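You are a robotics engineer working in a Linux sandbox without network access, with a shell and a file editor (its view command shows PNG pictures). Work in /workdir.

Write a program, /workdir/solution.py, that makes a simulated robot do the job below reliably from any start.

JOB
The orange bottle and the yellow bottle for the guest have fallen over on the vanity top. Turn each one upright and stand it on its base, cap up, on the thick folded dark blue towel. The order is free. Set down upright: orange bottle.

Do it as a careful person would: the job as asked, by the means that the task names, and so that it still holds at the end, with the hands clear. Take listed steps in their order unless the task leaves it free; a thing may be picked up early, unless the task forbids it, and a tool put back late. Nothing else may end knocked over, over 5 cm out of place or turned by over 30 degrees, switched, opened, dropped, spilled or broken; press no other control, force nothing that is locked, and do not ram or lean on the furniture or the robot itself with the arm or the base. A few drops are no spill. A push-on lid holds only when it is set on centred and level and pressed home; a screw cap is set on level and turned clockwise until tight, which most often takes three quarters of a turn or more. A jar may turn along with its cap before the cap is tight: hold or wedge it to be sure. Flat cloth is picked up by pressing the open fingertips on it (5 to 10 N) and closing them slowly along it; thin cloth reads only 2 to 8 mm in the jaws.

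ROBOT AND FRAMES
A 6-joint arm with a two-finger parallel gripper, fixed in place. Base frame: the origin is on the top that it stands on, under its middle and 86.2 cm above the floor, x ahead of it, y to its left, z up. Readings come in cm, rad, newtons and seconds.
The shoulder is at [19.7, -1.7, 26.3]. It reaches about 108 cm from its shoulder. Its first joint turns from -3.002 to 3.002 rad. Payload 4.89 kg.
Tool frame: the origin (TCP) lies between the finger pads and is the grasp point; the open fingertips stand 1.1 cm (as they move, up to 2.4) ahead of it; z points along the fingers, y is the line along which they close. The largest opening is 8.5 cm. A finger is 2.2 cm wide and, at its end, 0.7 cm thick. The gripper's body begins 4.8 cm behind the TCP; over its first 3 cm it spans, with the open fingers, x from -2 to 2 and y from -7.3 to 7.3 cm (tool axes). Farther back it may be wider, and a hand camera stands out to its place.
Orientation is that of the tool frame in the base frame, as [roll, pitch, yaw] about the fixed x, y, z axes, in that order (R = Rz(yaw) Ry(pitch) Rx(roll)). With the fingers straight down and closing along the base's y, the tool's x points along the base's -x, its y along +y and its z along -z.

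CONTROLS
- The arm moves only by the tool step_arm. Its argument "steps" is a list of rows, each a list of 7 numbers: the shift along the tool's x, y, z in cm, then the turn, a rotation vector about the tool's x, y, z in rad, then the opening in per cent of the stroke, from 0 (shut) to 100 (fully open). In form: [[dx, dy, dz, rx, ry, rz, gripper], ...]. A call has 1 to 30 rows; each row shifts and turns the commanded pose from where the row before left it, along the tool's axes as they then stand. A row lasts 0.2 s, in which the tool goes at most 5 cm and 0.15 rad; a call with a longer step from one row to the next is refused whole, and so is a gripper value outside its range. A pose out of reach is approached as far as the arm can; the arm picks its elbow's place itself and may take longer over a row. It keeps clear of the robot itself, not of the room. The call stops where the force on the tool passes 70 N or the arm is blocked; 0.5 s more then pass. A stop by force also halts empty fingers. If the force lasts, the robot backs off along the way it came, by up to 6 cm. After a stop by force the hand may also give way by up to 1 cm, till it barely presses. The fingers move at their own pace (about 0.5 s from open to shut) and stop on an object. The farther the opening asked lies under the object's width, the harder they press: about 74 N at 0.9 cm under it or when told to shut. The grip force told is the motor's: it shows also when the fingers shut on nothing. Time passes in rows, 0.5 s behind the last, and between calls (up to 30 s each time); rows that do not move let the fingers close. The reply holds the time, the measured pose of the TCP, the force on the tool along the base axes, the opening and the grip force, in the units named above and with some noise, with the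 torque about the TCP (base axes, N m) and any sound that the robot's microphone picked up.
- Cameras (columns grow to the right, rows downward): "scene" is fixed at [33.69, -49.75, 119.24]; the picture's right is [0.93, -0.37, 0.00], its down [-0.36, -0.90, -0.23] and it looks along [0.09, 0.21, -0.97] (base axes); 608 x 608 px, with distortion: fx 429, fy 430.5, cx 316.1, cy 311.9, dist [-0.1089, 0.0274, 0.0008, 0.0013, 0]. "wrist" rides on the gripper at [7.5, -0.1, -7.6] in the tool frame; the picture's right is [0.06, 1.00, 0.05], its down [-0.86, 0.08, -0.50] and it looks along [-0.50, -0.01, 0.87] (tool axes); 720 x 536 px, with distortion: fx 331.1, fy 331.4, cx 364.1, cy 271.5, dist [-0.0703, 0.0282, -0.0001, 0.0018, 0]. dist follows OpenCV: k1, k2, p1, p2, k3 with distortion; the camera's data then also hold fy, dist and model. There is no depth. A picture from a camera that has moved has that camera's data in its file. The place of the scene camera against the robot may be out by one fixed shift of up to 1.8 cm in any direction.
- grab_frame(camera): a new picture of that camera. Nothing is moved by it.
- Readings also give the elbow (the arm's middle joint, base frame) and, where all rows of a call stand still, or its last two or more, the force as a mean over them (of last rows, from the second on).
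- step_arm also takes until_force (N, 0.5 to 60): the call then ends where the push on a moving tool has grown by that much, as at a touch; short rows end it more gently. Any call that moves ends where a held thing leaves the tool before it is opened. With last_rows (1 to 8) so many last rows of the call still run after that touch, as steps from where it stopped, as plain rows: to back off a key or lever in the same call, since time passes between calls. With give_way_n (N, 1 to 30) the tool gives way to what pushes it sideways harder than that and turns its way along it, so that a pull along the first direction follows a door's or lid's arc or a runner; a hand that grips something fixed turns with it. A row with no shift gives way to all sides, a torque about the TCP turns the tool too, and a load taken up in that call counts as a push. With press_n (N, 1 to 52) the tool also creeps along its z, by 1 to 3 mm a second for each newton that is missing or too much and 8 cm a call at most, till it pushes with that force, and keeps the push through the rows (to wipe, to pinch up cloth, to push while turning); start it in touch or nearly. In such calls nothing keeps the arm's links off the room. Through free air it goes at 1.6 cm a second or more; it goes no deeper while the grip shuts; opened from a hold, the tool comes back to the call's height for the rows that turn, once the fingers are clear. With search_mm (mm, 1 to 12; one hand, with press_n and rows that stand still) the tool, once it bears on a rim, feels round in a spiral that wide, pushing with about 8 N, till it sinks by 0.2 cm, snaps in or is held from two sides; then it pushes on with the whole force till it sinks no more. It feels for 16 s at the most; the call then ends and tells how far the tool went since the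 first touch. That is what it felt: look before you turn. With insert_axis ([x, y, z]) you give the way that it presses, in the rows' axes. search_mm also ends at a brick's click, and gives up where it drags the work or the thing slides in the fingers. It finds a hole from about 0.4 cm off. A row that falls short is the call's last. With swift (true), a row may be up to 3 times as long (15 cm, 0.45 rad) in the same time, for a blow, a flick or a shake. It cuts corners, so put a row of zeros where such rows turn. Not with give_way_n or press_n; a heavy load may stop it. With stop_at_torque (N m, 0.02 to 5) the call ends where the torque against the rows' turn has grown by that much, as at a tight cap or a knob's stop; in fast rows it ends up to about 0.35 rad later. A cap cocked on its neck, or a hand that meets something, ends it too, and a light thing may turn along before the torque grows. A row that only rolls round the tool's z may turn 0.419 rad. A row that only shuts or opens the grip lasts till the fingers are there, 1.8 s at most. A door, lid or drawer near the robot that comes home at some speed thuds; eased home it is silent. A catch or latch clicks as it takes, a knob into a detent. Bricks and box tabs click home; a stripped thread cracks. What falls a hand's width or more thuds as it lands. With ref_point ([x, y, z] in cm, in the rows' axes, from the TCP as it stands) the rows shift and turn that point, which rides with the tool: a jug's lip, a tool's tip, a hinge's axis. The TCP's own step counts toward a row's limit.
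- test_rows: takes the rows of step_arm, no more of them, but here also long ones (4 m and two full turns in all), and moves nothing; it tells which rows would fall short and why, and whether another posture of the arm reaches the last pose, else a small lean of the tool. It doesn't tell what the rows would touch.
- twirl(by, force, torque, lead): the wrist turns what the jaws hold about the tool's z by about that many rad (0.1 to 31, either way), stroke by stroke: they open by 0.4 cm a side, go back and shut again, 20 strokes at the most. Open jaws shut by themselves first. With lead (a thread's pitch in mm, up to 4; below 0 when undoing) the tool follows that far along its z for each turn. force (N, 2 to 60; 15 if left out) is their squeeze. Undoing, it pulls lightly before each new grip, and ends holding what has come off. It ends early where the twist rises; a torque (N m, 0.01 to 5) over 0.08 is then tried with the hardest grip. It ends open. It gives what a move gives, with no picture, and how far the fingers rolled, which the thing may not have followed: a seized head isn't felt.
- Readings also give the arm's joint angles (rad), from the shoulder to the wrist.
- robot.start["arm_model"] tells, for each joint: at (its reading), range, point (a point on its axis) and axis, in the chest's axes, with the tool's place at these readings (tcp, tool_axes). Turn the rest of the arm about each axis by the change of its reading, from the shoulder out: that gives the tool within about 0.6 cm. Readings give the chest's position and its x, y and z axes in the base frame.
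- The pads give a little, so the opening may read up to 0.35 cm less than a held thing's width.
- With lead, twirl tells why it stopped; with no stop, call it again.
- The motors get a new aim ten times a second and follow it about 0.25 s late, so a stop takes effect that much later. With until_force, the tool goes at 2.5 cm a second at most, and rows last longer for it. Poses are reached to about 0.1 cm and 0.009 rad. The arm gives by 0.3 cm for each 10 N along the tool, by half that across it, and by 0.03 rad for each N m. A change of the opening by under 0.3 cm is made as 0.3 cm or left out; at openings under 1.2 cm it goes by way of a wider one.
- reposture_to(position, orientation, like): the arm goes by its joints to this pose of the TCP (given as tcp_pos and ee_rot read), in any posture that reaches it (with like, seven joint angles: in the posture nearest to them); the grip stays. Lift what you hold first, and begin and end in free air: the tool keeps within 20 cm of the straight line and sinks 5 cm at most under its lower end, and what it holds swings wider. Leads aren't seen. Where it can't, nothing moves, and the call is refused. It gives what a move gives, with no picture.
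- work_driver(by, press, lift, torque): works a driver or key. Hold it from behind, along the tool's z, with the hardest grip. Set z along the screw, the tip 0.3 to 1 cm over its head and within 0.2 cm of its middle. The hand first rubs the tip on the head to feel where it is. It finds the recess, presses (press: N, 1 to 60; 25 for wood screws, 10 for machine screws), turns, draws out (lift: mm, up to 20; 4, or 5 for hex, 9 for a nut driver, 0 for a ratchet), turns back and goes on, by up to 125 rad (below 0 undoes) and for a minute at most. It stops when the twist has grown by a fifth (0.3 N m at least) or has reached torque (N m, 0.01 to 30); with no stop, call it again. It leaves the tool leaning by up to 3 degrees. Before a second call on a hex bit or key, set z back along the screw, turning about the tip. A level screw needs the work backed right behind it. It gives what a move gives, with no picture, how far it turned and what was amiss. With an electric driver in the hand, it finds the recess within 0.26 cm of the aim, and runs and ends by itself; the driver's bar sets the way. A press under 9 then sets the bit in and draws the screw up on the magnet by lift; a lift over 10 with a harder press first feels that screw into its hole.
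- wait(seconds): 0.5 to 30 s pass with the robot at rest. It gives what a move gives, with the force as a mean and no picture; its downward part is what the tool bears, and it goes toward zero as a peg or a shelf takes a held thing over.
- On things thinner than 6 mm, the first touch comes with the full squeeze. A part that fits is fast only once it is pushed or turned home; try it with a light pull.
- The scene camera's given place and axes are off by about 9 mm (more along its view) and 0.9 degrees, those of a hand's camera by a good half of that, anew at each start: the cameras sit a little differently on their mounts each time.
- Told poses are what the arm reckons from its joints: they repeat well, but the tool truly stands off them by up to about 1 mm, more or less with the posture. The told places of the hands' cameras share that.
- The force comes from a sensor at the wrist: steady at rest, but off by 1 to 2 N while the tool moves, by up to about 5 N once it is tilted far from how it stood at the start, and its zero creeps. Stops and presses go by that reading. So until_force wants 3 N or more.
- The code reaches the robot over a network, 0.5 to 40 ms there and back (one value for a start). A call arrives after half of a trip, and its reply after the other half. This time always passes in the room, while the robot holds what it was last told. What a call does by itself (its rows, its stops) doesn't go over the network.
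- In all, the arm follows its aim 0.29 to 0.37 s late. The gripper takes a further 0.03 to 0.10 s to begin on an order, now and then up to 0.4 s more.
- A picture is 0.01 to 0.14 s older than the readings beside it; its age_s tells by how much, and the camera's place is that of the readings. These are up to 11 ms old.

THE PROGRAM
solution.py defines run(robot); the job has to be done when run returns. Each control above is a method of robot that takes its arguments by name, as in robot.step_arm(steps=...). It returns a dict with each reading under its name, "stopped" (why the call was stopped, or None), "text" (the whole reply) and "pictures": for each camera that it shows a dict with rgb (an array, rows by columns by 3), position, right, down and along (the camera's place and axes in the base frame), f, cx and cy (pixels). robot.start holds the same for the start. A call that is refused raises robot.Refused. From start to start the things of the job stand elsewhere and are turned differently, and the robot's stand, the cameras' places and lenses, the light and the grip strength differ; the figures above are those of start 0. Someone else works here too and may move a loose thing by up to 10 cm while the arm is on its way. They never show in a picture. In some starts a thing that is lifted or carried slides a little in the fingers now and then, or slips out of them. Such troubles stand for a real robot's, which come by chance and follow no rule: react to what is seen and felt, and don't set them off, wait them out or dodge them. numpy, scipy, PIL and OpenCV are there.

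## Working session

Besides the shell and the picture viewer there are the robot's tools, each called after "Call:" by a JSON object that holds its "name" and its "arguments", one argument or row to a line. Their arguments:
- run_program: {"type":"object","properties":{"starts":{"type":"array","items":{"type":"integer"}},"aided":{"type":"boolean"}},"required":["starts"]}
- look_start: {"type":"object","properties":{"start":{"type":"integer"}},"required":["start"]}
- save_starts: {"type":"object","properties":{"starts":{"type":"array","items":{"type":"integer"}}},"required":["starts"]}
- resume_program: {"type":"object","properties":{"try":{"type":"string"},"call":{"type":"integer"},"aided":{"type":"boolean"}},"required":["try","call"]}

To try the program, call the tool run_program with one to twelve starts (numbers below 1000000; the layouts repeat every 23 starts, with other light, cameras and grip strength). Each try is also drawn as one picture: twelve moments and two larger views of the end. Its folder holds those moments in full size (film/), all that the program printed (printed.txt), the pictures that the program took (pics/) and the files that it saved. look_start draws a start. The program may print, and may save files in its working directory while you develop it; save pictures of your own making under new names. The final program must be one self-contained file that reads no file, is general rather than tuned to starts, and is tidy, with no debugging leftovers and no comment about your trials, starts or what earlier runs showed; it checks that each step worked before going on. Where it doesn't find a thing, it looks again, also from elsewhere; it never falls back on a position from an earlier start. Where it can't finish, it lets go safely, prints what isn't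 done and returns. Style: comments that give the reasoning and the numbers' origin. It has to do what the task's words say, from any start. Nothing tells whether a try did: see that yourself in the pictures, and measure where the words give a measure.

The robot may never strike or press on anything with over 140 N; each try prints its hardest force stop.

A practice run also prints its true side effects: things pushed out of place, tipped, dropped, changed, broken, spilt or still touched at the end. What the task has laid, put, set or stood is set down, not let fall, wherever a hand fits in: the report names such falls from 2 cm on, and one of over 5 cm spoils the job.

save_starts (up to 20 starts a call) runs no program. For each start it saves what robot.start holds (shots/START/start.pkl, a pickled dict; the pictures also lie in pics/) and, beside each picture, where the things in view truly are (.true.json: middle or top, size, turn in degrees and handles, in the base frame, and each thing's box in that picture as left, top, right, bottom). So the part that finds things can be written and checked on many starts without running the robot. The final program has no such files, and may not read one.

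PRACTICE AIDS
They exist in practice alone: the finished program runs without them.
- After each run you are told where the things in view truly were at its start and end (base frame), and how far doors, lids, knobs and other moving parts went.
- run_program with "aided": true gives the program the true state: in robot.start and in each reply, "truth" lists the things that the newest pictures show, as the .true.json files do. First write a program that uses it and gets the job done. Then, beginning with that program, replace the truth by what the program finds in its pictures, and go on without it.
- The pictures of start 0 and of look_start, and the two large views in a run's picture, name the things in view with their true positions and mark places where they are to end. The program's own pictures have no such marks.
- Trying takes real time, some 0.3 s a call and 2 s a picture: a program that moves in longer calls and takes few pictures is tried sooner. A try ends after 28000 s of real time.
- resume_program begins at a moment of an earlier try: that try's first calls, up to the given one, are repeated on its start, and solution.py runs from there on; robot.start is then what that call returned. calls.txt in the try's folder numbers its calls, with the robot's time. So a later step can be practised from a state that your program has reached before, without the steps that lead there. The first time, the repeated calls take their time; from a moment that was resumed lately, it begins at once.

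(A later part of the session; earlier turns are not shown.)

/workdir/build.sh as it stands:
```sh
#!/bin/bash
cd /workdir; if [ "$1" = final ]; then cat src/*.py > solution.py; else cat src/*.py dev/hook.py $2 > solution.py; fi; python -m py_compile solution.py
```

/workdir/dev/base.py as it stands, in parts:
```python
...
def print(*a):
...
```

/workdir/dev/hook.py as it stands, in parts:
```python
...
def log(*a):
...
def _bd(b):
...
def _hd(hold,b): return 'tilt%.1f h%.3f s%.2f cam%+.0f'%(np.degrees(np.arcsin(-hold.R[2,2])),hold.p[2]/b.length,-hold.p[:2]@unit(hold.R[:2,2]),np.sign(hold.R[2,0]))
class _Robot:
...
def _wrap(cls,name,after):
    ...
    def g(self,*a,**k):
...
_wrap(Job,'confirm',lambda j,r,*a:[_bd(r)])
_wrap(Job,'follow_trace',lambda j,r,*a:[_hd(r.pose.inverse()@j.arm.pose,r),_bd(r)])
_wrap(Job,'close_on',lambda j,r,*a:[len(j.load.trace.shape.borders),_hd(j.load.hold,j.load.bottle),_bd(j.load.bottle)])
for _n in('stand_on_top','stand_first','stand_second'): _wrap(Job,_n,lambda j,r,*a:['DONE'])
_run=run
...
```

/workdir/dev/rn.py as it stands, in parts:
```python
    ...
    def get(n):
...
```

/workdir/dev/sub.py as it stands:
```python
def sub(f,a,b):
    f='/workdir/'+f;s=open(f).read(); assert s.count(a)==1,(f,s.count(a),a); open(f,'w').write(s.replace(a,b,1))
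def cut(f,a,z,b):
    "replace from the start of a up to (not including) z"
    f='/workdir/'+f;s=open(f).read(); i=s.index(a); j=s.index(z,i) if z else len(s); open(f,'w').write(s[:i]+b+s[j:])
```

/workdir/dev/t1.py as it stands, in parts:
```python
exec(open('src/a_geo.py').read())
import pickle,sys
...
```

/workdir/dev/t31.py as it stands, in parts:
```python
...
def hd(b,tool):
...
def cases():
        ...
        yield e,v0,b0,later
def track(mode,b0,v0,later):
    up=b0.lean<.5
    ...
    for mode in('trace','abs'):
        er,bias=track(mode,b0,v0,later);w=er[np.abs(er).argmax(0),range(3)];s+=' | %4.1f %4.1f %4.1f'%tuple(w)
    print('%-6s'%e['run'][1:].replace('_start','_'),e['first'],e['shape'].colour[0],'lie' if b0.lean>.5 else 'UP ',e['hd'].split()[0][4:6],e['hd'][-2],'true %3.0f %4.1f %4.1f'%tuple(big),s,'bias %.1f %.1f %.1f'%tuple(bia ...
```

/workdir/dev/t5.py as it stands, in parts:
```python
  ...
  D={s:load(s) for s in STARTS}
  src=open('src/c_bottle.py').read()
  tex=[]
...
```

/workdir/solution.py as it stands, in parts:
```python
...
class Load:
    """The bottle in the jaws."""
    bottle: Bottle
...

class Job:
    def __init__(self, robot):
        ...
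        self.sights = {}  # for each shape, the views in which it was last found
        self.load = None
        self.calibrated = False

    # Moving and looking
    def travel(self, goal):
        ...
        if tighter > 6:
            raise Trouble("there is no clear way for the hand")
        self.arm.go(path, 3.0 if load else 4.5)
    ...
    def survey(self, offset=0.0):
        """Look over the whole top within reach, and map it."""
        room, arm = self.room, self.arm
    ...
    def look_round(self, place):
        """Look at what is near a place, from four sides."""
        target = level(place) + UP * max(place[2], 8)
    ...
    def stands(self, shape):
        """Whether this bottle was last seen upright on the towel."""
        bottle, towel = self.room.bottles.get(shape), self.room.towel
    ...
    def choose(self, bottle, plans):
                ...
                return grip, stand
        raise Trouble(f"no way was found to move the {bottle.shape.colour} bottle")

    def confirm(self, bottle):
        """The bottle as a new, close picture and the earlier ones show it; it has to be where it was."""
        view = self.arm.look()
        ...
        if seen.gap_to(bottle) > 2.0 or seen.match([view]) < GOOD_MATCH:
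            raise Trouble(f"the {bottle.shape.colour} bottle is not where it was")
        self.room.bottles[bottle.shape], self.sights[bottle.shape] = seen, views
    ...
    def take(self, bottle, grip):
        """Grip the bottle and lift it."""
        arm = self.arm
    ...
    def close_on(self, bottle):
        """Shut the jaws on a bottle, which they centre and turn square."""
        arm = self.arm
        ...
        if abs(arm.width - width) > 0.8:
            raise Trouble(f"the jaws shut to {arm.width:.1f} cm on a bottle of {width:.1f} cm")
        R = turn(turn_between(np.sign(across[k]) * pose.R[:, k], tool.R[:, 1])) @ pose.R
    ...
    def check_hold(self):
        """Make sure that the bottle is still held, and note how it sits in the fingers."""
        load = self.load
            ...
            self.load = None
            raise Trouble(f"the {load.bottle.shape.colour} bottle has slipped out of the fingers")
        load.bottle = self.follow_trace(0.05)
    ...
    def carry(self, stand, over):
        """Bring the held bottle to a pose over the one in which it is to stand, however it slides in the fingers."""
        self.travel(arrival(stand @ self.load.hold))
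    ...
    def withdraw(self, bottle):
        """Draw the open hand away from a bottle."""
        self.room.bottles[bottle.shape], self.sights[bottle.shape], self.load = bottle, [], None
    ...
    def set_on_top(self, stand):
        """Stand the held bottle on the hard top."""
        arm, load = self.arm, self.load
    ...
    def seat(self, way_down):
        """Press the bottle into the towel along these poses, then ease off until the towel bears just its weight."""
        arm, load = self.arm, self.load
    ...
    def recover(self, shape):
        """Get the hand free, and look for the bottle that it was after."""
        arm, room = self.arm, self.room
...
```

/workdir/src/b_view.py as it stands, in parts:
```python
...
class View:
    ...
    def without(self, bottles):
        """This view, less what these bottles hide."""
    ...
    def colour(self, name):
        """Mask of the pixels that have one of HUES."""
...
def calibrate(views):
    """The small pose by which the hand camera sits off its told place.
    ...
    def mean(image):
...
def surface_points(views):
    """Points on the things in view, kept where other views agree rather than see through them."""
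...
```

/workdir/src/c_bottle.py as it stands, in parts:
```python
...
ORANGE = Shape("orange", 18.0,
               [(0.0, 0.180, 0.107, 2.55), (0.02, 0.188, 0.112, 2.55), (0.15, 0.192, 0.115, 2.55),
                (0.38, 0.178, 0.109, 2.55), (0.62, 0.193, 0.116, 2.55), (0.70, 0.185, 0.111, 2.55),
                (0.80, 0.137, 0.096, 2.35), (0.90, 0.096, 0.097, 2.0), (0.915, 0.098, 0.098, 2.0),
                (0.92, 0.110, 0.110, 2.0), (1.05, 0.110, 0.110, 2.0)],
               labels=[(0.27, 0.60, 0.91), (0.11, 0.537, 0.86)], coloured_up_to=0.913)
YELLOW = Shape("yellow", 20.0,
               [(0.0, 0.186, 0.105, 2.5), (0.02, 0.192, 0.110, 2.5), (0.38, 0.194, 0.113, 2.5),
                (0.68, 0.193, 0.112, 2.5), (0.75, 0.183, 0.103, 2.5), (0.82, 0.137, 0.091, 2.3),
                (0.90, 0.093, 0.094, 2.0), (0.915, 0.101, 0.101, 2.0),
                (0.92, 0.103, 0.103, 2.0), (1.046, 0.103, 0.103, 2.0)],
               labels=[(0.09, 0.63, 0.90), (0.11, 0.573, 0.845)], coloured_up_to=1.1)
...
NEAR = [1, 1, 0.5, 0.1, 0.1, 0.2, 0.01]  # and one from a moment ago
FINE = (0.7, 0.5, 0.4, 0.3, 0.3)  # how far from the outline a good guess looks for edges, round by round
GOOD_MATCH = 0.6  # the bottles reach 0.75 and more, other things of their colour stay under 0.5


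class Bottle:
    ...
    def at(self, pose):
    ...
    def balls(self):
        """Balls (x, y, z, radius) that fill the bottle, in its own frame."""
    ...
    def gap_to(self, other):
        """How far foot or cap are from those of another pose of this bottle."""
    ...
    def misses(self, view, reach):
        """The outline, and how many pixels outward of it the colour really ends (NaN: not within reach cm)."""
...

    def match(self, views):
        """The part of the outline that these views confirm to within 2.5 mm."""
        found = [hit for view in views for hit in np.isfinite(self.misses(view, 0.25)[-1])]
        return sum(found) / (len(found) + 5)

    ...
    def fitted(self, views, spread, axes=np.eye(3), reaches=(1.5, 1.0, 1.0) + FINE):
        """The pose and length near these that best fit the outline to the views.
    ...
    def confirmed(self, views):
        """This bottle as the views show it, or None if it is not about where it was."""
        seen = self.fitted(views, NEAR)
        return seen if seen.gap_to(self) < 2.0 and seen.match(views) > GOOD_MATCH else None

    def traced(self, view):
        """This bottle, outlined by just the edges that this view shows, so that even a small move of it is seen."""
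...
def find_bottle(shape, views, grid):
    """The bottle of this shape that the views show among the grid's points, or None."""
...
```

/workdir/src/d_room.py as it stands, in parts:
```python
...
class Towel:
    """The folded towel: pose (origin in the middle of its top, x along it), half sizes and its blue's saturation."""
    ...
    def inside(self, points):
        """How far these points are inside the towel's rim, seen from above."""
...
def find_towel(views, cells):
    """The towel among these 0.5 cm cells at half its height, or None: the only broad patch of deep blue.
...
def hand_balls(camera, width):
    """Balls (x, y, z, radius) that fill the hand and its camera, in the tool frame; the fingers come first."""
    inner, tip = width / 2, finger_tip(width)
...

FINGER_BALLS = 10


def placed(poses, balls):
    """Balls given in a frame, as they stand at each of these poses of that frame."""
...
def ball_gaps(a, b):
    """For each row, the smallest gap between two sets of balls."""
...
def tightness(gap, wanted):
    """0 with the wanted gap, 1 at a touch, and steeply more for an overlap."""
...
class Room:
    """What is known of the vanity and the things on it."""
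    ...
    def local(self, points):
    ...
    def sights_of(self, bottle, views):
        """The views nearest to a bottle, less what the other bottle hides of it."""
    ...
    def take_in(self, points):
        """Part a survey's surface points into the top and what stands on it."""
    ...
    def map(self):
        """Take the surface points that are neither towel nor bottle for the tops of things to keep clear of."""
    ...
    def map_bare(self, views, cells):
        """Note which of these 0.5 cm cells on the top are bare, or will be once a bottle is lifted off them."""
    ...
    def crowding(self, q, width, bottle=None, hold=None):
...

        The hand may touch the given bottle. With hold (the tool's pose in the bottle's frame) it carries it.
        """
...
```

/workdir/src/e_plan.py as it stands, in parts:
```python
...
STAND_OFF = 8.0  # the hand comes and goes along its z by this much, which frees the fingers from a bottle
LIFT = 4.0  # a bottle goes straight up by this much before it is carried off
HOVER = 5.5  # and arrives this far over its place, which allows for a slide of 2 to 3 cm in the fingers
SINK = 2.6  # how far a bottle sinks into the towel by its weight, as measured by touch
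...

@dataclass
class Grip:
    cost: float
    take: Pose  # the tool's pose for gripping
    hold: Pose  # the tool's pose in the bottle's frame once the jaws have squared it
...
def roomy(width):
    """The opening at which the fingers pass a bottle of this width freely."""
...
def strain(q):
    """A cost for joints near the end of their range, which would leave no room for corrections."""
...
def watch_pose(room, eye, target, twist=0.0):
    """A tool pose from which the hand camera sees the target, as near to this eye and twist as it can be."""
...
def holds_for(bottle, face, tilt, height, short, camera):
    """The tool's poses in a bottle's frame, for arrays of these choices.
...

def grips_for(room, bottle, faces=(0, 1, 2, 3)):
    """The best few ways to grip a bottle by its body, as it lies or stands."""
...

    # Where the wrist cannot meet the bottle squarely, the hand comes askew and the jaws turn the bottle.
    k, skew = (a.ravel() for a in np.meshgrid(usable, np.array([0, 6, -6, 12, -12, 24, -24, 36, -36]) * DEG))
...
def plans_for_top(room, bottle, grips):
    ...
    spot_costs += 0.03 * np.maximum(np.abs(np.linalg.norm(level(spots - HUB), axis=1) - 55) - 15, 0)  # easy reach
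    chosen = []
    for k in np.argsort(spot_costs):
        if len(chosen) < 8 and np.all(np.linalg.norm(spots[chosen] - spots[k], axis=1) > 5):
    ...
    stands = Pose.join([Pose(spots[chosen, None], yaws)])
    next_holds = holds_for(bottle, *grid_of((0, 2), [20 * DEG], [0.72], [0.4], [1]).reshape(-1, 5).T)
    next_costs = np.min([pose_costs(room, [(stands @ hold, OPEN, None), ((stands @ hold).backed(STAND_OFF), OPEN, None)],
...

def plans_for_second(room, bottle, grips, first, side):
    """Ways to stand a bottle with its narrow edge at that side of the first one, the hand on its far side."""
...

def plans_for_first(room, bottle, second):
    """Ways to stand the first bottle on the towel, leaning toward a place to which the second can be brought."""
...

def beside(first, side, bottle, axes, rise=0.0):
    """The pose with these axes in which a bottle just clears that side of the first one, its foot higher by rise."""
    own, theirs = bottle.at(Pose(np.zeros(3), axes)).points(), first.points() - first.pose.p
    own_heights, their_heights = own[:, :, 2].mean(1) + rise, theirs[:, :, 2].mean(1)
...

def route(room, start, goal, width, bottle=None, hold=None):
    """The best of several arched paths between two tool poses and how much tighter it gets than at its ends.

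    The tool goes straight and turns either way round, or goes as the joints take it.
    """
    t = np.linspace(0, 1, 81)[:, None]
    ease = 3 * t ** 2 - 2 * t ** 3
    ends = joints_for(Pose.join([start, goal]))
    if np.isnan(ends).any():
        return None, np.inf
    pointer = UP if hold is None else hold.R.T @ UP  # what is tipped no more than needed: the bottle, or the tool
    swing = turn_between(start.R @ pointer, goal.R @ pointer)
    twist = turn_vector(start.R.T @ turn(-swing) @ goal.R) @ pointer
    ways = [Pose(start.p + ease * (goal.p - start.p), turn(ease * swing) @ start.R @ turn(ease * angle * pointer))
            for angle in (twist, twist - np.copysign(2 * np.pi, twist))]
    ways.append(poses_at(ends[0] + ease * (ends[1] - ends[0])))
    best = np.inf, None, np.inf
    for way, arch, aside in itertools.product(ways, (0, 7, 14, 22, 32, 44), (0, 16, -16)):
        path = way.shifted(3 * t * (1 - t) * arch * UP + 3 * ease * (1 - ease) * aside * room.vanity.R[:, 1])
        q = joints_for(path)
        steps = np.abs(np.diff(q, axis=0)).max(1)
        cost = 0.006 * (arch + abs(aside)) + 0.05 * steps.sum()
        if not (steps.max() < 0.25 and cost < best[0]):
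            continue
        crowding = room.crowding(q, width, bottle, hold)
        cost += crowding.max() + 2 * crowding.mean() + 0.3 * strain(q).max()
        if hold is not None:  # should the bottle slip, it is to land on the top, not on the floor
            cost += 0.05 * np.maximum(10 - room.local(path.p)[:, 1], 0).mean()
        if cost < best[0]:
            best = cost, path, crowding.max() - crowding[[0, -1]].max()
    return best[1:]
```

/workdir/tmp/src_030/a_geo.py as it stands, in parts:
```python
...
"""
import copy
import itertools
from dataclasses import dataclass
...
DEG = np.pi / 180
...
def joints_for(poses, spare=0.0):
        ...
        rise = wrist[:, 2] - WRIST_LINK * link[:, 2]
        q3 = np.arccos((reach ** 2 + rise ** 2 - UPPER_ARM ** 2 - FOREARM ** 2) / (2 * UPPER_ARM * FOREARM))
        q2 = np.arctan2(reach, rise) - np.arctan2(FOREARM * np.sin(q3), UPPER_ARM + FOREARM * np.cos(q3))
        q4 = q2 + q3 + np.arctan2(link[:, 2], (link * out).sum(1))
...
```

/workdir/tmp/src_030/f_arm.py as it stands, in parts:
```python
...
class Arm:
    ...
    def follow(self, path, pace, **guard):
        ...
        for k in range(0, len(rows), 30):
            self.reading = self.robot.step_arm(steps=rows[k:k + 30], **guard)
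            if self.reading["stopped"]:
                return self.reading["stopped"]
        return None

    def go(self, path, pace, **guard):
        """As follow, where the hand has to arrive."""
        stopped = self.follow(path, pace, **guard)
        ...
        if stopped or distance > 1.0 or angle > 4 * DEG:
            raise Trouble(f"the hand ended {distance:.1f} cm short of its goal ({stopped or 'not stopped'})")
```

```bash
cd /workdir && cp -r src tmp/src_before_033 && python - <<'E'
exec(open('/workdir/dev/sub.py').read())
# ---- bottle
sub('src/c_bottle.py','''    def match(self, views):
        """The part of the outline that these views confirm to within 2.5 mm."""
        found = [hit for view in views for hit in np.isfinite(self.misses(view, 0.25)[-1])]
''','''    def match(self, views, within=0.25):
        """The part of the outline that these views confirm."""
        found = [hit for view in views for hit in np.isfinite(self.misses(view, within)[-1])]
''')
sub('src/c_bottle.py','''other things of their colour stay under 0.5
''','''other things of their colour stay under 0.5
FAIR_MATCH = 0.45  # enough where a bottle is expected, though it be shaded or partly hidden
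''')
sub('src/c_bottle.py','''seen.match(views) > GOOD_MATCH else None''','''seen.match(views) > FAIR_MATCH else None''')
# ---- room
sub('src/d_room.py','''in the tool frame; the fingers come first."""''','''in the tool frame: fingers, palm, the rest."""''')
sub('src/d_room.py','''FINGER_BALLS = 10
''','''FINGER_BALLS, PALM_BALLS = 10, 5
''')
# ---- plan
cut('src/e_plan.py','def grips_for(','''    # Where the wrist cannot meet''','''def palm_gaps(bottle, holds):
    """For tool poses in a bottle's frame, its gap to the palm, which is 4 wide and begins 4.8 behind the TCP."""
    points = holds.inverse().apply(bottle.shape.rings[:, ::12].reshape(-1, 3) * bottle.length)
    return np.where(np.abs(points[..., 0]) < 2, points[..., 2], np.inf).min(-1) + 4.8


def grips_for(room, bottle, faces=(0, 1, 2, 3)):
    """The best few ways to grip a bottle by its body, as it lies or stands."""
    lying = bottle.lean > 45 * DEG
    frame = bottle.pose
    if lying:  # a slight roll is left to the jaws, so that both fingertips stay off the table
        up = frame.R.T @ UP
        roll = (np.arctan2(up[1], up[0]) + 45 * DEG) % (90 * DEG) - 45 * DEG
        frame = frame @ Pose(np.zeros(3), turn(UP * np.clip(roll, -12 * DEG, 12 * DEG)))
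    heights = (0.42, 0.48, 0.54, 0.6, 0.76) if lying else (0.56, 0.62, 0.67, 0.72)
    face, tilt, height, short, camera = grid_of(faces, np.arange(0, 56, 5) * DEG, heights,
                                                np.arange(-0.8, 1.7, 0.4), (1, -1)).reshape(-1, 5).T
    holds = holds_for(bottle, face, tilt, height, short, camera)
    broad = face % 2 == 1
    widths = 2 * bottle.length * np.where(broad, *bottle.shape.section(height).T[:2])
    palm = palm_gaps(bottle, holds)
    rest = ball_gaps(placed(holds, hand_balls(room.camera, OPEN)[FINGER_BALLS + PALM_BALLS:]), bottle.balls())
    costs = tightness(rest, 1.0) + 2 * np.maximum(widths - 7.0, 0)
    if lying:  # near its centre of mass
        costs += 6 * (height - 0.42) ** 2 + 3 * broad * (height - 0.4) + 0.2 * short ** 2 + tightness(palm, 1.3)
    else:  # by its flat faces, high enough to hang plumb, deep in the hand, and so that the camera sees past the cap
        costs += 30 * (height - 0.67) ** 2 + broad + 0.12 * (short + 0.8) ** 2 + 0.5 * (camera < 0) + 2 * tilt ** 2
    usable = np.nonzero((palm > 0.4) & (rest > 0.2) & (widths < OPEN - 0.35))[0]

''')
sub('src/e_plan.py','''    chosen = []
''','''    spot_costs += tightness(-room.towel.inside(spots) - 4, 4.0)
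    chosen = []
''')
sub('src/e_plan.py','''[20 * DEG], [0.72], [0.4], [1]''','''[5 * DEG], [0.67], [-0.8], [1]''')
cut('src/e_plan.py','def route(',None,'''def route(room, start, goal, width, bottle=None, hold=None):
    """The best of several arched paths between two tool poses, with its crowding; None if all would touch something.

    The tool goes straight and turns either way round, or goes as the joints take it.
    """
    t = np.linspace(0, 1, 81)[:, None]
    ease = 3 * t ** 2 - 2 * t ** 3
    spare = np.minimum(0.5 * t - 0.15, 0)  # the arm may begin at the very end of its reach
    ends = joints_for(Pose.join([start, goal]), spare[[0, -1]])
    if np.isnan(ends).any():
        return None
    pointer = UP if hold is None else hold.R.T @ UP  # what is tipped no more than needed: the bottle, or the tool
    swing = turn_between(start.R @ pointer, goal.R @ pointer)
    twist = turn_vector(start.R.T @ turn(-swing) @ goal.R) @ pointer
    ways = [Pose(start.p + ease * (goal.p - start.p), turn(ease * swing) @ start.R @ turn(ease * angle * pointer))
            for angle in (twist, twist - np.copysign(2 * np.pi, twist))]
    ways.append(poses_at(ends[0] + ease * (ends[1] - ends[0])))
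    least, best = np.inf, None
    for way, arch, aside in itertools.product(ways, (0, 7, 14, 22, 32, 44), (0, 16, -16)):
        path = way.shifted(3 * t * (1 - t) * arch * UP + 3 * ease * (1 - ease) * aside * room.vanity.R[:, 1])
        q = joints_for(path, spare)
        steps = np.abs(np.diff(q, axis=0)).max(1)
        cost = 0.006 * (arch + abs(aside)) + 0.05 * steps.sum()
        if not (steps.max() < 0.25 and cost < least):
            continue
        crowding = room.crowding(q, width, bottle, hold)
        # However tight the ends are, the path has to leave that behind within a few centimetres.
        near_ends = np.maximum(1 - cdist(path.p, path.p[[0, -1]]) / 6, 0)
        excess = (crowding - (near_ends * crowding[[0, -1]]).max(1)).max()
        cost += 2 * excess + 2 * crowding.mean() + 0.3 * strain(q).max()
        if hold is not None:  # should the bottle slip, it is to land on the top, not on the floor
            cost += 0.05 * np.maximum(10 - room.local(path.p)[:, 1], 0).mean()
            leans = np.arccos(np.clip((path.R @ pointer)[:, 2], -1, 1))
            cost += leans.max() - leans[[0, -1]].max()
        if cost < least and excess < 2.5:
            least, best = cost, (path, crowding)
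    return best
''')
sub('src/a_geo.py','''        q3 = np.arccos((reach ** 2 + rise ** 2 - UPPER_ARM ** 2 - FOREARM ** 2) / (2 * UPPER_ARM * FOREARM))
''','''        bend = (reach ** 2 + rise ** 2 - UPPER_ARM ** 2 - FOREARM ** 2) / (2 * UPPER_ARM * FOREARM)
        q3 = np.arccos(np.minimum(bend, 1))
''')
E
cat > src/g_job.py <<'E'


# --------------------------------------------------------------------- job

SHAPES = (YELLOW, ORANGE)  # the broader one first: its flat face finds the surer rest against the other
PRESS = 8.0  # this much more than a bottle's weight packs the soft towel into a seat
UPRIGHT = 14 * DEG  # with more lean a bottle's weight is no longer over its foot: it has fallen
MOST_STEPS = 20  # the job takes four; the rest are for mishaps


def other(shape):
    return YELLOW if shape is ORANGE else ORANGE


class Load:
    """The bottle in the jaws."""

    def __init__(self, bottle, view, width):
        self.bottle, self.width = bottle, width
        self.trace = bottle.traced(view)
        self.hold = self.first_hold = bottle.pose.inverse() @ view.tool  # the tool's pose in the bottle's frame
        self.hanging = bottle.lean < UPRIGHT
        self.weight = 3.0  # a usual weight, until it has been lifted

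    def held_by(self, tool):
        return self.bottle.at(tool @ self.hold.inverse())

    def track(self, view):
        """Note how the bottle sits now. It slides downward, and turns between the pads unless it hangs plumb."""
        tool = view.tool
        first, last = (tool @ hold.inverse() for hold in (self.first_hold, self.hold))
        guesses = [first, last] + [last.shifted(-drop * UP) for drop in (1.5, 3.0, 4.5)]
        spread = [0.05, 0.4, 1.0, 0.01, 0.005, 0.02, 1e-4]
        if not self.hanging:
            guesses += [tool @ Pose(np.zeros(3), turn([0, way, 0])) @ self.hold.inverse() for way in (0.25, -0.25)]
            spread[1:4] = 1.0, 0.5, 0.15
        fits = [self.trace.at(guess).fitted([view], spread, axes_from(guess.R[:, 2], tool.R[:, 1]), (1.0,) + FINE)
                for guess in guesses]
        # Edges shift a little with the light, so a change has to fit clearly better than none.
        handicaps = [0, 0.05, 0.15, 0.15] + [0.25] * (len(fits) - 2)
        options = [self.trace.at(first), self.trace.at(last)] + fits
        best = np.argmax([option.match([view], 0.15) - handicap for option, handicap in zip(options, handicaps)])
        self.hold = options[best].pose.inverse() @ tool


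class Job:
    def __init__(self, robot):
        self.arm = Arm(robot)
        self.room = Room(self.arm.overview(), self.arm.told_camera)
        self.calibrated = False
        self.sights = {}  # for each shape, the views in which it was last found
        self.missed = {}  # for each shape that a look did not find, the bottle as it was expected
        self.blocked = []  # tool poses at which the hand met something
        self.load = None

    # Moving and looking

    def go(self, path, pace, **guard):
        """Follow a path, at whose end the hand has to arrive."""
        stopped = self.arm.follow(path, pace, **guard)
        distance, angle = self.arm.pose.off(path[-1])
        if stopped or distance > 1.0 or angle > 4 * DEG:
            self.check_grip()
            self.blocked.append(self.arm.pose)
            raise Trouble(f"the hand ended {distance:.1f} cm short of its goal ({stopped or 'not stopped'})")

    def slide(self, goal, pace, **guard):
        self.go(line(self.arm.pose, goal), pace, **guard)

    def travel(self, goal):
        """Go round everything to a pose: briskly through free air, slowly and feeling where it gets tight."""
        load = (self.load.bottle, self.load.hold) if self.load else ()
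        found = route(self.room, self.arm.pose, goal, self.arm.width, *load)
        if not found:
            raise Trouble("there is no clear way for the hand")
        path, crowding = found
        tight = ndimage.maximum_filter1d(crowding, 5)[1:] > 0.3
        cuts = [0, *np.nonzero(np.diff(tight))[0] + 1, len(tight)]
        for begin, end in zip(cuts, cuts[1:]):
            if tight[begin]:
                self.go(path[begin:end + 1], 1.0, until_force=15)
            else:
                self.go(path[begin:end + 1], 3.0 if load else 4.5)
        self.arm.rest()

    def watch(self, eye, target, twist=0.0):
        self.travel(watch_pose(self.room, eye, target, twist))
        return self.arm.look()

    def survey(self, offset):
        """Look over the whole top within reach, and map it."""
        room, arm = self.room, self.arm
        # The camera zigzags, so that no straight edge runs along all of its steps, and the hand twists.
        zigzag = np.array([0, -7, 7, 0, -7, 7, 0, -7, 7, -1]) + offset
        twists = (0.8, 0.5, 0.1, -0.3, -0.6, -0.6, -0.3, 0.1, 0.3, 0.0)
        stops = [([26 + 58 * part, 12 + 12 * part + aside, 52], [14 + 84 * part, 24 + 8 * part, 10 * part], twist)
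                 for part, aside, twist in zip(np.linspace(0, 1, len(zigzag)), zigzag, twists)]
        views = [self.watch(room.at(eye), room.at(target), twist) for eye, target, twist in reversed(stops)]
        if not self.calibrated:
            arm.seat, self.calibrated = calibrate(views), True
            room.camera = arm.told_camera @ arm.seat
            for view in views:
                view.pose = view.told @ arm.seat
        room.take_in(surface_points(views))
        self.study(views, (-8, 122), (-6, room.MIRROR))

    def look_round(self, place):
        """Look at what is near a place, from four sides."""
        target = level(place) + UP * np.clip(place[2], 8, 16)
        sides = np.arctan2(*(place - HUB)[1::-1]) + np.array([-125, -45, 45, 125]) * DEG
        eyes = target + 22 * heading(sides) + 30 * UP
        if np.linalg.norm(eyes[-1] - self.arm.pose.p) < np.linalg.norm(eyes[0] - self.arm.pose.p):
            eyes = eyes[::-1]
        views = [self.watch(eye, target) for eye in eyes]
        x, y, _ = self.room.local(place)
        self.study(views, (x - 26, x + 26), (max(y - 26, -6), min(y + 26, self.room.MIRROR)))

    def study(self, views, along, across):
        """Find bottles and towel in this part of the top; a bottle that was there and is not found counts as missing."""
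        room = self.room

        def cells(step, heights):
            return room.at(grid_of(np.arange(*along, step), np.arange(*across, step), room.table + np.array(heights)))

        def covered(place, margin):
            x, y, _ = room.local(place)
            return along[0] + margin < x < along[1] - margin and across[0] < y < across[1] - margin

        for shape in SHAPES:
            if shape not in room.bottles or covered(room.bottles[shape].middle, 8):
                known = self.missed[shape] = room.bottles.pop(shape, self.missed.get(shape))
                bottle = known and known.confirmed(room.sights_of(known, views))
                bottle = bottle or find_bottle(shape, views, cells(1.5, np.arange(1, 32, 1.5)))
                if bottle:
                    room.bottles[shape], self.sights[shape] = bottle, room.sights_of(bottle, views)
        views = [view.without(room.bottles.values()) for view in views]
        if room.towel is None or covered(room.towel.pose.p, 16):
            room.towel = find_towel(views, cells(0.5, [Towel.THICKNESS / 2])[:, :, 0]) or room.towel
        room.map()
        room.map_bare(views, cells(0.5, [0.0])[:, :, 0])

    def stands(self, shape):
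        """Whether this bottle was last seen upright on the towel."""
        bottle, towel = self.room.bottles.get(shape), self.room.towel
        return bool(bottle and towel and bottle.lean < UPRIGHT and towel.inside(bottle.pose.p) > 1.5
                    and bottle.pose.p[2] < towel.pose.p[2] + 1)

    # Taking a bottle

    def choose(self, bottle, plans):
        """The best of these grips and standing poses for which the robot confirms the whole way."""
        def cost(plan):
            offsets = [pose.off(met) for pose in (plan[1].take, plan[2] @ plan[1].hold) for met in self.blocked]
            return plan[0] + 0.7 * sum(distance < STAND_OFF and angle < 8 * DEG for distance, angle in offsets)

        for _, grip, stand in sorted(plans, key=cost)[:40]:
            down = stand @ grip.hold
            there = route(self.room, self.arm.pose, grip.take.backed(STAND_OFF), OPEN)
            carry = route(self.room, grip.take.shifted(LIFT * UP), arrival(down), grip.width, bottle, grip.hold)
            if there and carry and self.arm.can_follow(Pose.join(
                    [there[0][10::10], grip.take, carry[0][::5], down.shifted(-UP), down.backed(STAND_OFF)])):
                return grip, stand
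        raise Trouble(f"no way was found to move the {bottle.shape.colour} bottle")

    def confirm(self, bottle):
        """The bottle as a new, close picture and the earlier ones show it; it has to be where it was."""
        view = self.arm.look()
        views = [view] + self.sights[bottle.shape]
        seen = bottle.fitted(views, NEAR)
        if seen.gap_to(bottle) > 2.0 or seen.match([view]) < FAIR_MATCH:
            raise Trouble(f"the {bottle.shape.colour} bottle is not where it was")
        self.room.bottles[bottle.shape], self.sights[bottle.shape] = seen, views
        return seen

    def take(self, bottle, grip):
        """Grip the bottle and lift it."""
        arm = self.arm
        self.travel(grip.take.backed(STAND_OFF))
        seen = self.confirm(bottle)
        change = seen.pose @ bottle.pose.inverse()
        place = change.apply(grip.take.p)
        place[2] = max(place[2], min(grip.take.p[2] - 0.2, self.room.table + 3))
        take = Pose(place, turn(UP * turn_vector(change.R)) @ grip.take.R)
        before = take.backed(STAND_OFF - 1)
        self.go(Pose.join([line(arm.pose, before), line(before, take)]), 0.5, until_force=7)
        empty = arm.rest()
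        load = self.load = self.close_on(seen)
        self.slide(take.shifted(LIFT * UP), 1.2)
        load.weight = max(empty - arm.rest(), 1.5)  # the sensor is good to about 1 N
        self.check_hold()
        if not load.hanging and load.hold.off(load.first_hold)[0] > 1.2:  # such a hold would not last the turn
            arm.follow(line(arm.pose, take), 0.15, until_force=load.weight + 2)
            self.load = None
            raise Trouble(f"the {bottle.shape.colour} bottle slid to the fingertips and was put back")

    def close_on(self, bottle):
        """Shut the jaws on a bottle, which they centre and turn square."""
        arm = self.arm
        arm.grip(0)
        tool, pose = arm.pose, bottle.pose
        if bottle.lean < 3 * DEG:  # it stands on a flat foot, straighter than pictures can tell
            pose = Pose(bottle.middle - 0.5 * bottle.length * UP, axes_from(UP, pose.R[:, 0]))
        height = pose.inverse().apply(tool.p)[2]
        across = pose.R.T @ tool.R[:, 1]
        k = np.abs(across[:2]).argmax()
        width = 2 * bottle.length * bottle.shape.section(height / bottle.length)[k]
        if not -0.8 < arm.width - width < 1.2:  # it reads wider while the bottle sits askew
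            raise Trouble(f"the jaws shut to {arm.width:.1f} cm on a bottle of {width:.1f} cm")
        R = turn(turn_between(np.sign(across[k]) * pose.R[:, k], tool.R[:, 1])) @ pose.R
        gripped = tool.apply(tool.inverse().apply(pose.apply(height * UP)) * [1, 0, 1])
        return Load(bottle.at(Pose(gripped - height * R[:, 2], R)), arm.look(), arm.width)

    def check_grip(self):
        if self.load and self.arm.width < 2.0:  # no part of a bottle is as thin as that
            load, self.load = self.load, None
            self.room.bottles[load.bottle.shape] = load.held_by(self.arm.pose)
            raise Trouble(f"the {load.bottle.shape.colour} bottle has slipped out of the fingers")

    def check_hold(self):
        """Make sure that the bottle is still held, and note how it sits in the fingers."""
        self.check_grip()
        self.load.track(self.arm.look())

    # Standing it up

    def carry(self, stand, over):
        """Bring the held bottle to a pose over the one in which it is to stand, however it slides in the fingers."""
        load = self.load
        self.travel(arrival(stand @ load.hold))
        self.check_hold()
        for _ in range(3):
            self.slide(over @ load.hold, 1.0, until_force=15)
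            self.arm.rest()
            self.check_hold()
            if load.held_by(self.arm.pose).gap_to(load.bottle.at(over)) < 0.5:
                break

    def withdraw(self, bottle):
        """Draw the open hand away from a bottle."""
        self.room.bottles[bottle.shape], self.sights[bottle.shape] = bottle, []
        self.go(reachable(line(self.arm.pose, self.arm.pose.backed(STAND_OFF))), 1.2)
        self.arm.grip(OPEN)

    def set_on_top(self, stand):
        """Stand the held bottle on the hard top."""
        arm, load = self.arm, self.load
        self.carry(stand, stand.shifted(HOVER * UP))
        touched = any(arm.follow(line(arm.pose, stand.shifted(height * UP) @ load.hold), pace,
                                 until_force=load.weight + 3) for height, pace in ((1.5, 0.5), (-2.0, 0.12)))
        self.check_grip()
        foot = load.held_by(arm.pose).pose
        if not touched or foot.p[2] > stand.p[2] + 2.5:
            self.blocked.append(arm.pose)
            raise Trouble("the bottle did not come down on the top")
        self.load = None
        for opening in (arm.width + 0.5, OPEN):
            arm.grip(opening)
            arm.rest()
        bottle = load.bottle.at(Pose([*foot.p[:2], stand.p[2]], axes_from(UP, foot.R[:, 0])))
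        self.withdraw(bottle)
        self.confirm(bottle)

    def seat(self, way_down):
        """Press the bottle into the towel along these poses, then ease off until the towel bears just its weight."""
        arm, load, room = self.arm, self.load, self.room
        free = arm.rest()
        arm.follow(Pose.join([arm.pose, way_down @ load.hold]), 0.4, until_force=load.weight + PRESS)
        push = arm.rest() - free
        self.check_grip()
        if push < 1.5 or not room.table + 0.3 < load.held_by(arm.pose).pose.p[2] < room.towel.pose.p[2] + 0.5:
            raise Trouble("the bottle did not come down on the towel")
        for _ in range(8):
            if abs(push - load.weight) < 0.4:
                break
            # The push doubles with each 0.35 cm or so.
            ease = np.clip(0.5 * np.log(max(push, 0.5) / load.weight), -0.3, 0.7)
            self.slide(arm.pose.shifted(ease * UP), 0.2)
            push = arm.rest() - free

    def let_go(self, steadying):
        """Open the jaws by stages, so that the bottle comes to rest while the hand, at this pose, still steadies it."""
        arm, load, self.load = self.arm, self.load, None
        width = max(arm.width, load.width)
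        arm.grip(width + 0.4)
        arm.follow(line(arm.pose, steadying), 0.2, until_force=6)
        for opening in (width + 1.0, roomy(width)):
            arm.rest(2.0)
            arm.grip(opening)
        arm.rest()

    def stand_on_top(self, shape):
        bottle = self.room.bottles[shape]
        grip, stand = self.choose(bottle, plans_for_top(self.room, bottle, grips_for(self.room, bottle)))
        self.take(bottle, grip)
        self.set_on_top(stand)

    def stand_first(self, shape):
        bottle = self.room.bottles[shape]
        second = self.room.bottles.get(other(shape), bottle)
        grip, stand = self.choose(bottle, plans_for_first(self.room, bottle, second))
        self.take(bottle, grip)
        over = stand.shifted((SINK + HOVER) * UP)
        self.carry(stand, over)
        self.seat(line(over, stand.shifted(-3 * UP)))
        self.let_go(self.arm.pose)
        self.withdraw(bottle.at(stand))
        self.look_round(self.room.bottles[shape].middle)

    def stand_second(self, shape):
        bottle, first = self.room.bottles[shape], self.room.bottles[other(shape)]
        grip, stand = self.choose(bottle, plans_for_second(self.room, bottle, first))
        self.take(bottle, grip)
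        bottle = self.load.bottle
        way_down = Pose.join([beside(first, bottle, stand.R, rise) for rise in np.linspace(SINK + HOVER, 0, 9)])
        stand = way_down[-1]
        self.carry(stand, way_down[0])
        self.seat(Pose.join([way_down, stand.shifted(-3 * UP)]))
        # The palm takes the first bottle's thrust, and rights it a little, till both have settled.
        nudge = (palm_gaps(bottle, grip.hold) + NUDGE) * unit(level(grip.hold.R[:, 2]))
        self.let_go(stand @ grip.hold.shifted(nudge))
        self.withdraw(bottle.at(stand))
        self.look_round((first.middle + self.room.bottles[shape].middle) / 2)

    # Deciding what to do next

    def next_move(self):
        """The move that the bottles call for as they were last seen, and the bottle to be moved; None if there is none."""
        room = self.room
        done = [shape for shape in SHAPES if self.stands(shape)]
        left = [shape for shape in SHAPES if shape in room.bottles and shape not in done]
        if not left or room.towel is None:
            return None
        if done and room.towel.inside(room.bottles[left[0]].points()).max() > -1.0:
            return self.stand_on_top, done[0]  # alone, it would topple as the other is taken off the towel
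        for shape in left:
            if room.bottles[shape].lean > UPRIGHT:
                return self.stand_on_top, shape
        if not done:
            return self.stand_first, left[0]
        if not plans_for_second(room, room.bottles[left[0]], room.bottles[done[0]]):
            return self.stand_first, done[0]
        return self.stand_second, left[0]

    def put_down(self):
        """Be rid of the held bottle: stand it on the bare top, or else lower it till something bears it."""
        arm, load = self.arm, self.load
        arm.follow(reachable(line(arm.pose, arm.pose.shifted(LIFT * UP))), 0.5, until_force=15)
        grip = Grip(0.0, arm.pose, load.hold, load.width)
        for _, _, stand in plans_for_top(self.room, load.held_by(arm.pose), [grip])[::4]:
            if self.load:
                with contextlib.suppress(Trouble):
                    self.set_on_top(stand)
        if self.load:
            down = line(arm.pose, arm.pose.shifted((self.room.table - arm.pose.p[2]) * UP))
            arm.follow(reachable(down), 0.3, until_force=load.weight + 3)
            self.room.bottles[load.bottle.shape], self.load = load.held_by(arm.pose), None

    def recover(self, shape):
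        """Get the hand free, and look for the bottle that it was after."""
        arm, room = self.arm, self.room
        if self.load:
            self.put_down()
            self.doubts = True
        bottle = room.bottles[shape]
        arm.grip(OPEN)
        if np.linalg.norm(arm.pose.p - bottle.middle) < 0.5 * bottle.length:
            arm.follow(reachable(line(arm.pose, arm.pose.backed(STAND_OFF))), 1.0, until_force=15)
        self.look_round(bottle.middle)

    def do(self):
        """Work until both bottles are seen to stand on the towel; gives the last trouble met."""
        room, trouble = self.room, None
        offsets = [0.0, 6.0, -5.0, 3.0, -2.0]  # each new survey looks from other places
        for _ in range(MOST_STEPS):
            try:
                if offsets and (self.doubts or room.towel is None or len(room.bottles) < len(SHAPES)):
                    self.doubts = False
                    self.survey(offsets.pop(0))
                    continue
                step = self.next_move()
                if step is None:
                    break
                move, shape = step
                try:
                    move(shape)
                except Trouble as error:
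                    trouble = error
                    self.recover(shape)
            except Trouble as error:
                trouble, self.doubts = error, True
        return trouble


def run(robot):
    job = Job(robot)
    trouble = job.do()
    for shape in SHAPES:
        if not job.stands(shape):
            why = trouble if shape in job.room.bottles and job.room.towel else "it or the towel was not found"
            print(f"Not done: the {shape.colour} bottle was not seen to stand on the towel ({why}).")
E
python - <<'E'
exec(open('/workdir/dev/sub.py').read())
sub('src/g_job.py','''        self.load = None

    # Moving''','''        self.doubts = True  # whether anything may be other than the map has it
        self.load = None

    # Moving''')
sub('src/a_geo.py','import copy\n','import contextlib\nimport copy\n')
cut('src/f_arm.py','''
    def go(self''',None,'')
sub('src/f_arm.py','''            self.reading = self.robot.step_arm(steps=rows[k:k + 30], **guard)
''','''            try:
                self.reading = self.robot.step_arm(steps=rows[k:k + 30], **guard)
            except self.robot.Refused as refusal:
                return str(refusal)
''')
cut('src/e_plan.py','def plans_for_second(','def plans_for_first','''def leaning_side(bottle):
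    """The level direction of the flat face toward which a standing bottle leans."""
    side = unit(level(bottle.pose.R[:, 1]))
    return side if side @ bottle.axis > 0 else -side


def plans_for_second(room, bottle, first):
    """Ways to stand a bottle with its narrow edge under the first one's lean, the hand on its far side."""
    side = leaning_side(first)
    if side @ first.axis < 2 * DEG:  # it might as well topple the other way
        return []
    askew = np.arange(-24, 25, 8) * DEG
    options = []
    for grip in grips_for(room, bottle, (0, 2)):
        stands = Pose.join([beside(first, bottle, R) for R in facing(grip, np.arctan2(side[1], side[0]) + askew)])
        options.append((grip, stands, (askew / (25 * DEG)) ** 2 + tightness(room.towel.inside(stands.p) - 3, 2.0)))
    return [plan for plan in ranked(room, bottle, options) if room.towel.inside(plan[2].p) > 2.5]


''')
sub('src/e_plan.py','''def beside(first, side, bottle, axes, rise=0.0):
    """The pose with these axes in which a bottle just clears that side of the first one, its foot higher by rise."""
''','''def beside(first, bottle, axes, rise=0.0):
    """The pose with these axes in which a bottle just clears the leaning first one, its foot higher by rise."""
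    side = leaning_side(first)
''')
sub('src/e_plan.py','''def route(''','''def reachable(path):
    """As much of a path as the arm can follow."""
    return path[np.minimum(np.arange(len(path)), np.isfinite(joints_for(path[1:])[:, 0]).cumprod().sum())]


def route(''')
sub('src/e_plan.py','''

@dataclass
class Grip''','''NUDGE = 0.3  # the second is then tipped toward it by this much at the shoulder, so that they share the lean


@dataclass
class Grip''')
sub('dev/hook.py','''_wrap(Job,'follow_trace',lambda j,r,*a:[_hd(r.pose.inverse()@j.arm.pose,r),_bd(r)])
_wrap(Job,'close_on',lambda j,r,*a:[len(j.load.trace.shape.borders),_hd(j.load.hold,j.load.bottle),_bd(j.load.bottle)])
for _n in('stand_on_top','stand_first','stand_second'):''','''_wrap(Job,'check_hold',lambda j,r,*a:['in_hand',_hd(j.load.hold,j.load.bottle),_bd(j.load.held_by(j.arm.pose))])
_wrap(Job,'close_on',lambda j,r,*a:[len(r.trace.shape.borders),_hd(r.hold,r.bottle),_bd(r.bottle)])
for _n in('stand_on_top','stand_first','stand_second','put_down','recover'):''')
E
./build.sh dev; cat dev/t21.py
cat > dev/t33.py <<'E'
src=open('/workdir/dev/t31.py').read().split("def track")[0];exec(src)
for f in ('f_arm','g_job'): exec(open('/workdir/src/%s.py'%f).read())
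for e,v0,b0,later in cases():
    if len(sys.argv)>1 and e['run'][:3]<sys.argv[1]: continue
    if not later: continue
    big=max((d for _,_,d in later),key=lambda d:np.abs(d*[.2,1,1]).max())
    L=Load(b0,v0,4);h0=hd(b0,v0.tool);er=[]
    for k,v,d in later: L.track(v);er.append(hd(L.held_by(v.tool),v.tool)-h0-d)
    er=np.array(er);w=er[np.abs(er).argmax(0),range(3)];m=b0.misses(v0,.4)[-1]
    if np.abs(w*[.2,1,1]).max()>.3 or np.isfinite(m).mean()<.6: print('%-6s'%e['run'][1:].replace('_start','_'),e['first'],e['shape'].colour[0],'lie' if b0.lean>.5 else 'UP ',e['hd'].split()[0][4:6],e['hd'][-2],'true %3.0f %4.1f %4.1f'%tuple(big),' | %4.1f %4.1f %4.1f'%tuple(w),'found %d/%d'%(np.isfinite(m).sum(),len(m)))
E
python dev/t33.py
```

```text
exec(open('dev/rn.py').read())
def getroom(run):
    d=pickle.load(open(sorted(glob.glob('runs/%s/room*.pkl'%run))[0],'rb'))
    r=Room.__new__(Room);r.vanity=Pose(*d['vanity']);r.side=d['side'];r.camera=Pose(*d['camera']);r.table=d['table'];t=d['towel'];r.towel=Towel(Pose(*t[:2]),*t[2:])
    r.bottles={sh:Bottle(sh,Pose(*b[:2]),b[2]) for sh,b in zip((ORANGE,YELLOW),d['bottles']) if b}
    if 'P' in d: r.take_in(d['P'])
    else: r.points=d['points']
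    r.map()
    if 'bare' in d: r.bare=d['bare']
    else:
        get,_=snaps(run);r.bare=np.zeros((0,4));r.map_bare([get(n) for n in range(2,12)],r.at(grid_of(np.arange(-8,122,.5),np.arange(-6,55,.5),[r.table]))[:,:,0])
    return r
def gd(g,b): return 'c%.2f tilt%.0f h%.2f s%.1f cam%+.0f w%.1f'%(g.cost,np.degrees(np.arcsin(-g.hold.R[2,2])),g.hold.p[2]/b.length,np.linalg.norm(g.hold.p[:2]),np.sign(g.hold.R[2,0]),g.width)
if __name__=='__main__':
  for run in sys.argv[1:]:
    r=getroom(run);O,Y=r.bottles[ORANGE],r.bottles[YELLOW];t0=time.time();print(run,len(r.bare))
    def show(n,pl,b):
        global t0
        c,g,st=pl[0];print('  ',n,'%.2f'%c,gd(g,b),'uv',r.towel.pose.inverse().apply(st.p)[:2].round(1),'moved %.0f'%np.linalg.norm(level(st.p-b.middle)),joints_for(st@g.hold)[0].round(1),'t %.1f'%(time.time()-t0));t0=time.time();r.bottles[b.shape]=b.at(st);return b.at(st)
    O=show('top',plans_for_top(r,O,grips_for(r,O)),O)
    Y=show('1st',plans_for_first(r,Y,O),Y)
    show('2nd',plans_for_second(r,O,grips_for(r,O,(0,2)),Y,unit(level(Y.axis))),O)
29_1   13 o lie 9. + true  -1  0.0  2.8  | -8.8 -0.8 -0.7 found 35/40
30_3   24 o UP  29 + true   0  0.4 -0.2  |  0.7  1.2  0.2 found 20/24
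30_3   33 y UP  39 - true   2  0.4 -0.0  | -1.7 -0.3  0.3 found 50/53
30_8   23 o lie 39 - true  -8 -0.7  1.0  |  3.3  0.3 -0.3 found 56/58
30_9   31 o UP  25 + true   0  3.8 -0.0  | -0.4 -3.8 -0.1 found 27/36
32_10  31 o UP  -0 + true  -0  0.1  0.0  |  0.3 -0.1 -0.0 found 26/50
32_12  19 o lie 9. + true -21 -0.1 -0.5  |  1.9 -0.0  0.3 found 75/101
32_12  46 o lie 29 + true   1 -0.0  0.1  |  1.0 -0.1  0.0 found 49/98
32_12  70 y lie 50 - true  -1 -0.0 -0.1  |  0.7  0.1  0.1 found 23/68
32_13  46 y UP  24 - true   1  2.0 -0.0  | -0.6 -2.0  0.0 found 23/29
32_2   31 o UP  14 + true  -2  2.6  0.1  |  1.8  0.0 -0.0 found 15/29
32_2   38 o UP  10 + true   2 -0.3 -0.6  | -2.3  0.8  0.3 found 20/36
32_4   37 o UP  9. + true   1 -0.1  0.0  | -0.7  0.1 -0.0 found 16/34
```

```bash
cd /workdir && python - <<'E'
exec(open('/workdir/dev/sub.py').read())
sub('dev/t21.py',"plans_for_second(r,O,grips_for(r,O,(0,2)),Y,unit(level(Y.axis)))","plans_for_second(r,O,Y)")
sub('dev/t21.py',"np.linalg.norm(g.hold.p[:2]),np.sign(g.hold.R[2,0]),g.width)","-g.hold.p[:2]@unit(g.hold.R[:2,2]),np.sign(g.hold.R[2,0]),g.width)+' pg%.1f'%palm_gaps(b,g.hold)")
sub('dev/t21.py',"'moved %.0f'%np.linalg.norm(level(st.p-b.middle)),joints_for(st@g.hold)[0].round(1),'t %.1f'%(time.time()-t0))","*(lambda R:['route',R and '%.2f tight %d'%(R[1].max(),(R[1]>.3).sum())])(route(r,g.take.shifted(LIFT*UP),arrival(st@g.hold),g.width,b,g.hold)))")
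E
python dev/t21.py 032_start14 032_start10 032_start11 032_start13 032_start4 030_start8 009_start0 009_start15 2>&1 | tail -40
```

```text
032_start14 533
   top 0.48 c0.42 tilt10 h0.42 s0.4 cam+1 w6.4 pg2.9 uv [  5.5 -16.9] route 1.50 tight 7
   1st 1.43 c1.29 tilt25 h0.67 s-0.4 cam+1 w4.5 pg0.4 uv [-3.4  1. ] route 0.02 tight 0
   2nd 0.59 c0.06 tilt10 h0.67 s-0.8 cam+1 w4.1 pg0.6 uv [ 3.  -0.9] route 0.07 tight 0
032_start10 329
   top 0.08 c0.05 tilt10 h0.42 s0.4 cam+1 w4.3 pg1.1 uv [-17.5 -16.4] route 0.23 tight 0
   1st 0.96 c0.84 tilt20 h0.72 s-0.4 cam-1 w4.7 pg0.4 uv [3.7 0.5] route 0.02 tight 0
   2nd 0.34 c0.08 tilt10 h0.67 s-0.4 cam+1 w4.4 pg0.8 uv [-3.4 -0.5] route 0.09 tight 0
032_start11 395
   top 0.23 c0.12 tilt10 h0.42 s0.0 cam+1 w7.0 pg2.3 uv [-20.5   8. ] route 1.08 tight 5
   1st 1.20 c0.82 tilt20 h0.67 s0.0 cam-1 w4.9 pg0.4 uv [ 3.7 -0.6] route 0.02 tight 0
   2nd 0.34 c0.08 tilt10 h0.67 s-0.4 cam+1 w4.4 pg0.8 uv [-3.4  0.6] route 0.08 tight 0
032_start13 390
   top 1.01 c0.76 tilt10 h0.42 s0.4 cam+1 w4.0 pg1.4 uv [20.2  2.5] route 0.18 tight 0
   1st 1.03 c0.83 tilt20 h0.67 s0.0 cam-1 w4.5 pg0.8 uv [-3.4  0.9] route 0.02 tight 0
   2nd 0.58 c0.06 tilt10 h0.67 s-0.8 cam+1 w4.1 pg0.6 uv [ 3.  -0.8] route 0.07 tight 0
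032_start4 268
   top 1.50 c1.10 tilt10 h0.42 s0.0 cam+1 w3.3 pg1.5 uv [19.2 12. ] route 0.26 tight 0
   1st 1.40 c0.90 tilt25 h0.67 s-0.8 cam-1 w3.8 pg0.6 uv [-3.1  0.1] route 0.01 tight 0
   2nd 0.98 c0.24 tilt20 h0.67 s-0.8 cam+1 w3.5 pg1.2 uv [ 2.6 -0.1] route 0.06 tight 0
030_start8 317
   top 1.19 c0.87 tilt40 h0.48 s0.4 cam+1 w6.6 pg1.3 uv [20.2 -9.4] route 0.29 tight 0
   1st 1.93 c1.79 tilt25 h0.72 s-0.8 cam-1 w4.4 pg0.5 uv [-3.5  0.5] route 0.30 tight 1
   2nd 0.57 c0.06 tilt10 h0.67 s-0.8 cam+1 w4.1 pg0.6 uv [ 3.1 -0.4] route 0.07 tight 0
Traceback (most recent call last):
  File "/workdir/dev/t21.py", line 16, in <module>
    r=getroom(run);O,Y=r.bottles[ORANGE],r.bottles[YELLOW];t0=time.time();print(run,len(r.bare))
  File "/workdir/dev/t21.py", line 3, in getroom
    d=pickle.load(open(sorted(glob.glob('runs/%s/room*.pkl'%run))[0],'rb'))
                       ~~~~~~~~~~~~~~~~~~~~~~~~~~~~~~~~~~~~~~~~~~^^^
IndexError: list index out of range
```

```bash
cd /workdir && ./build.sh dev
```

```text
(no output)
```

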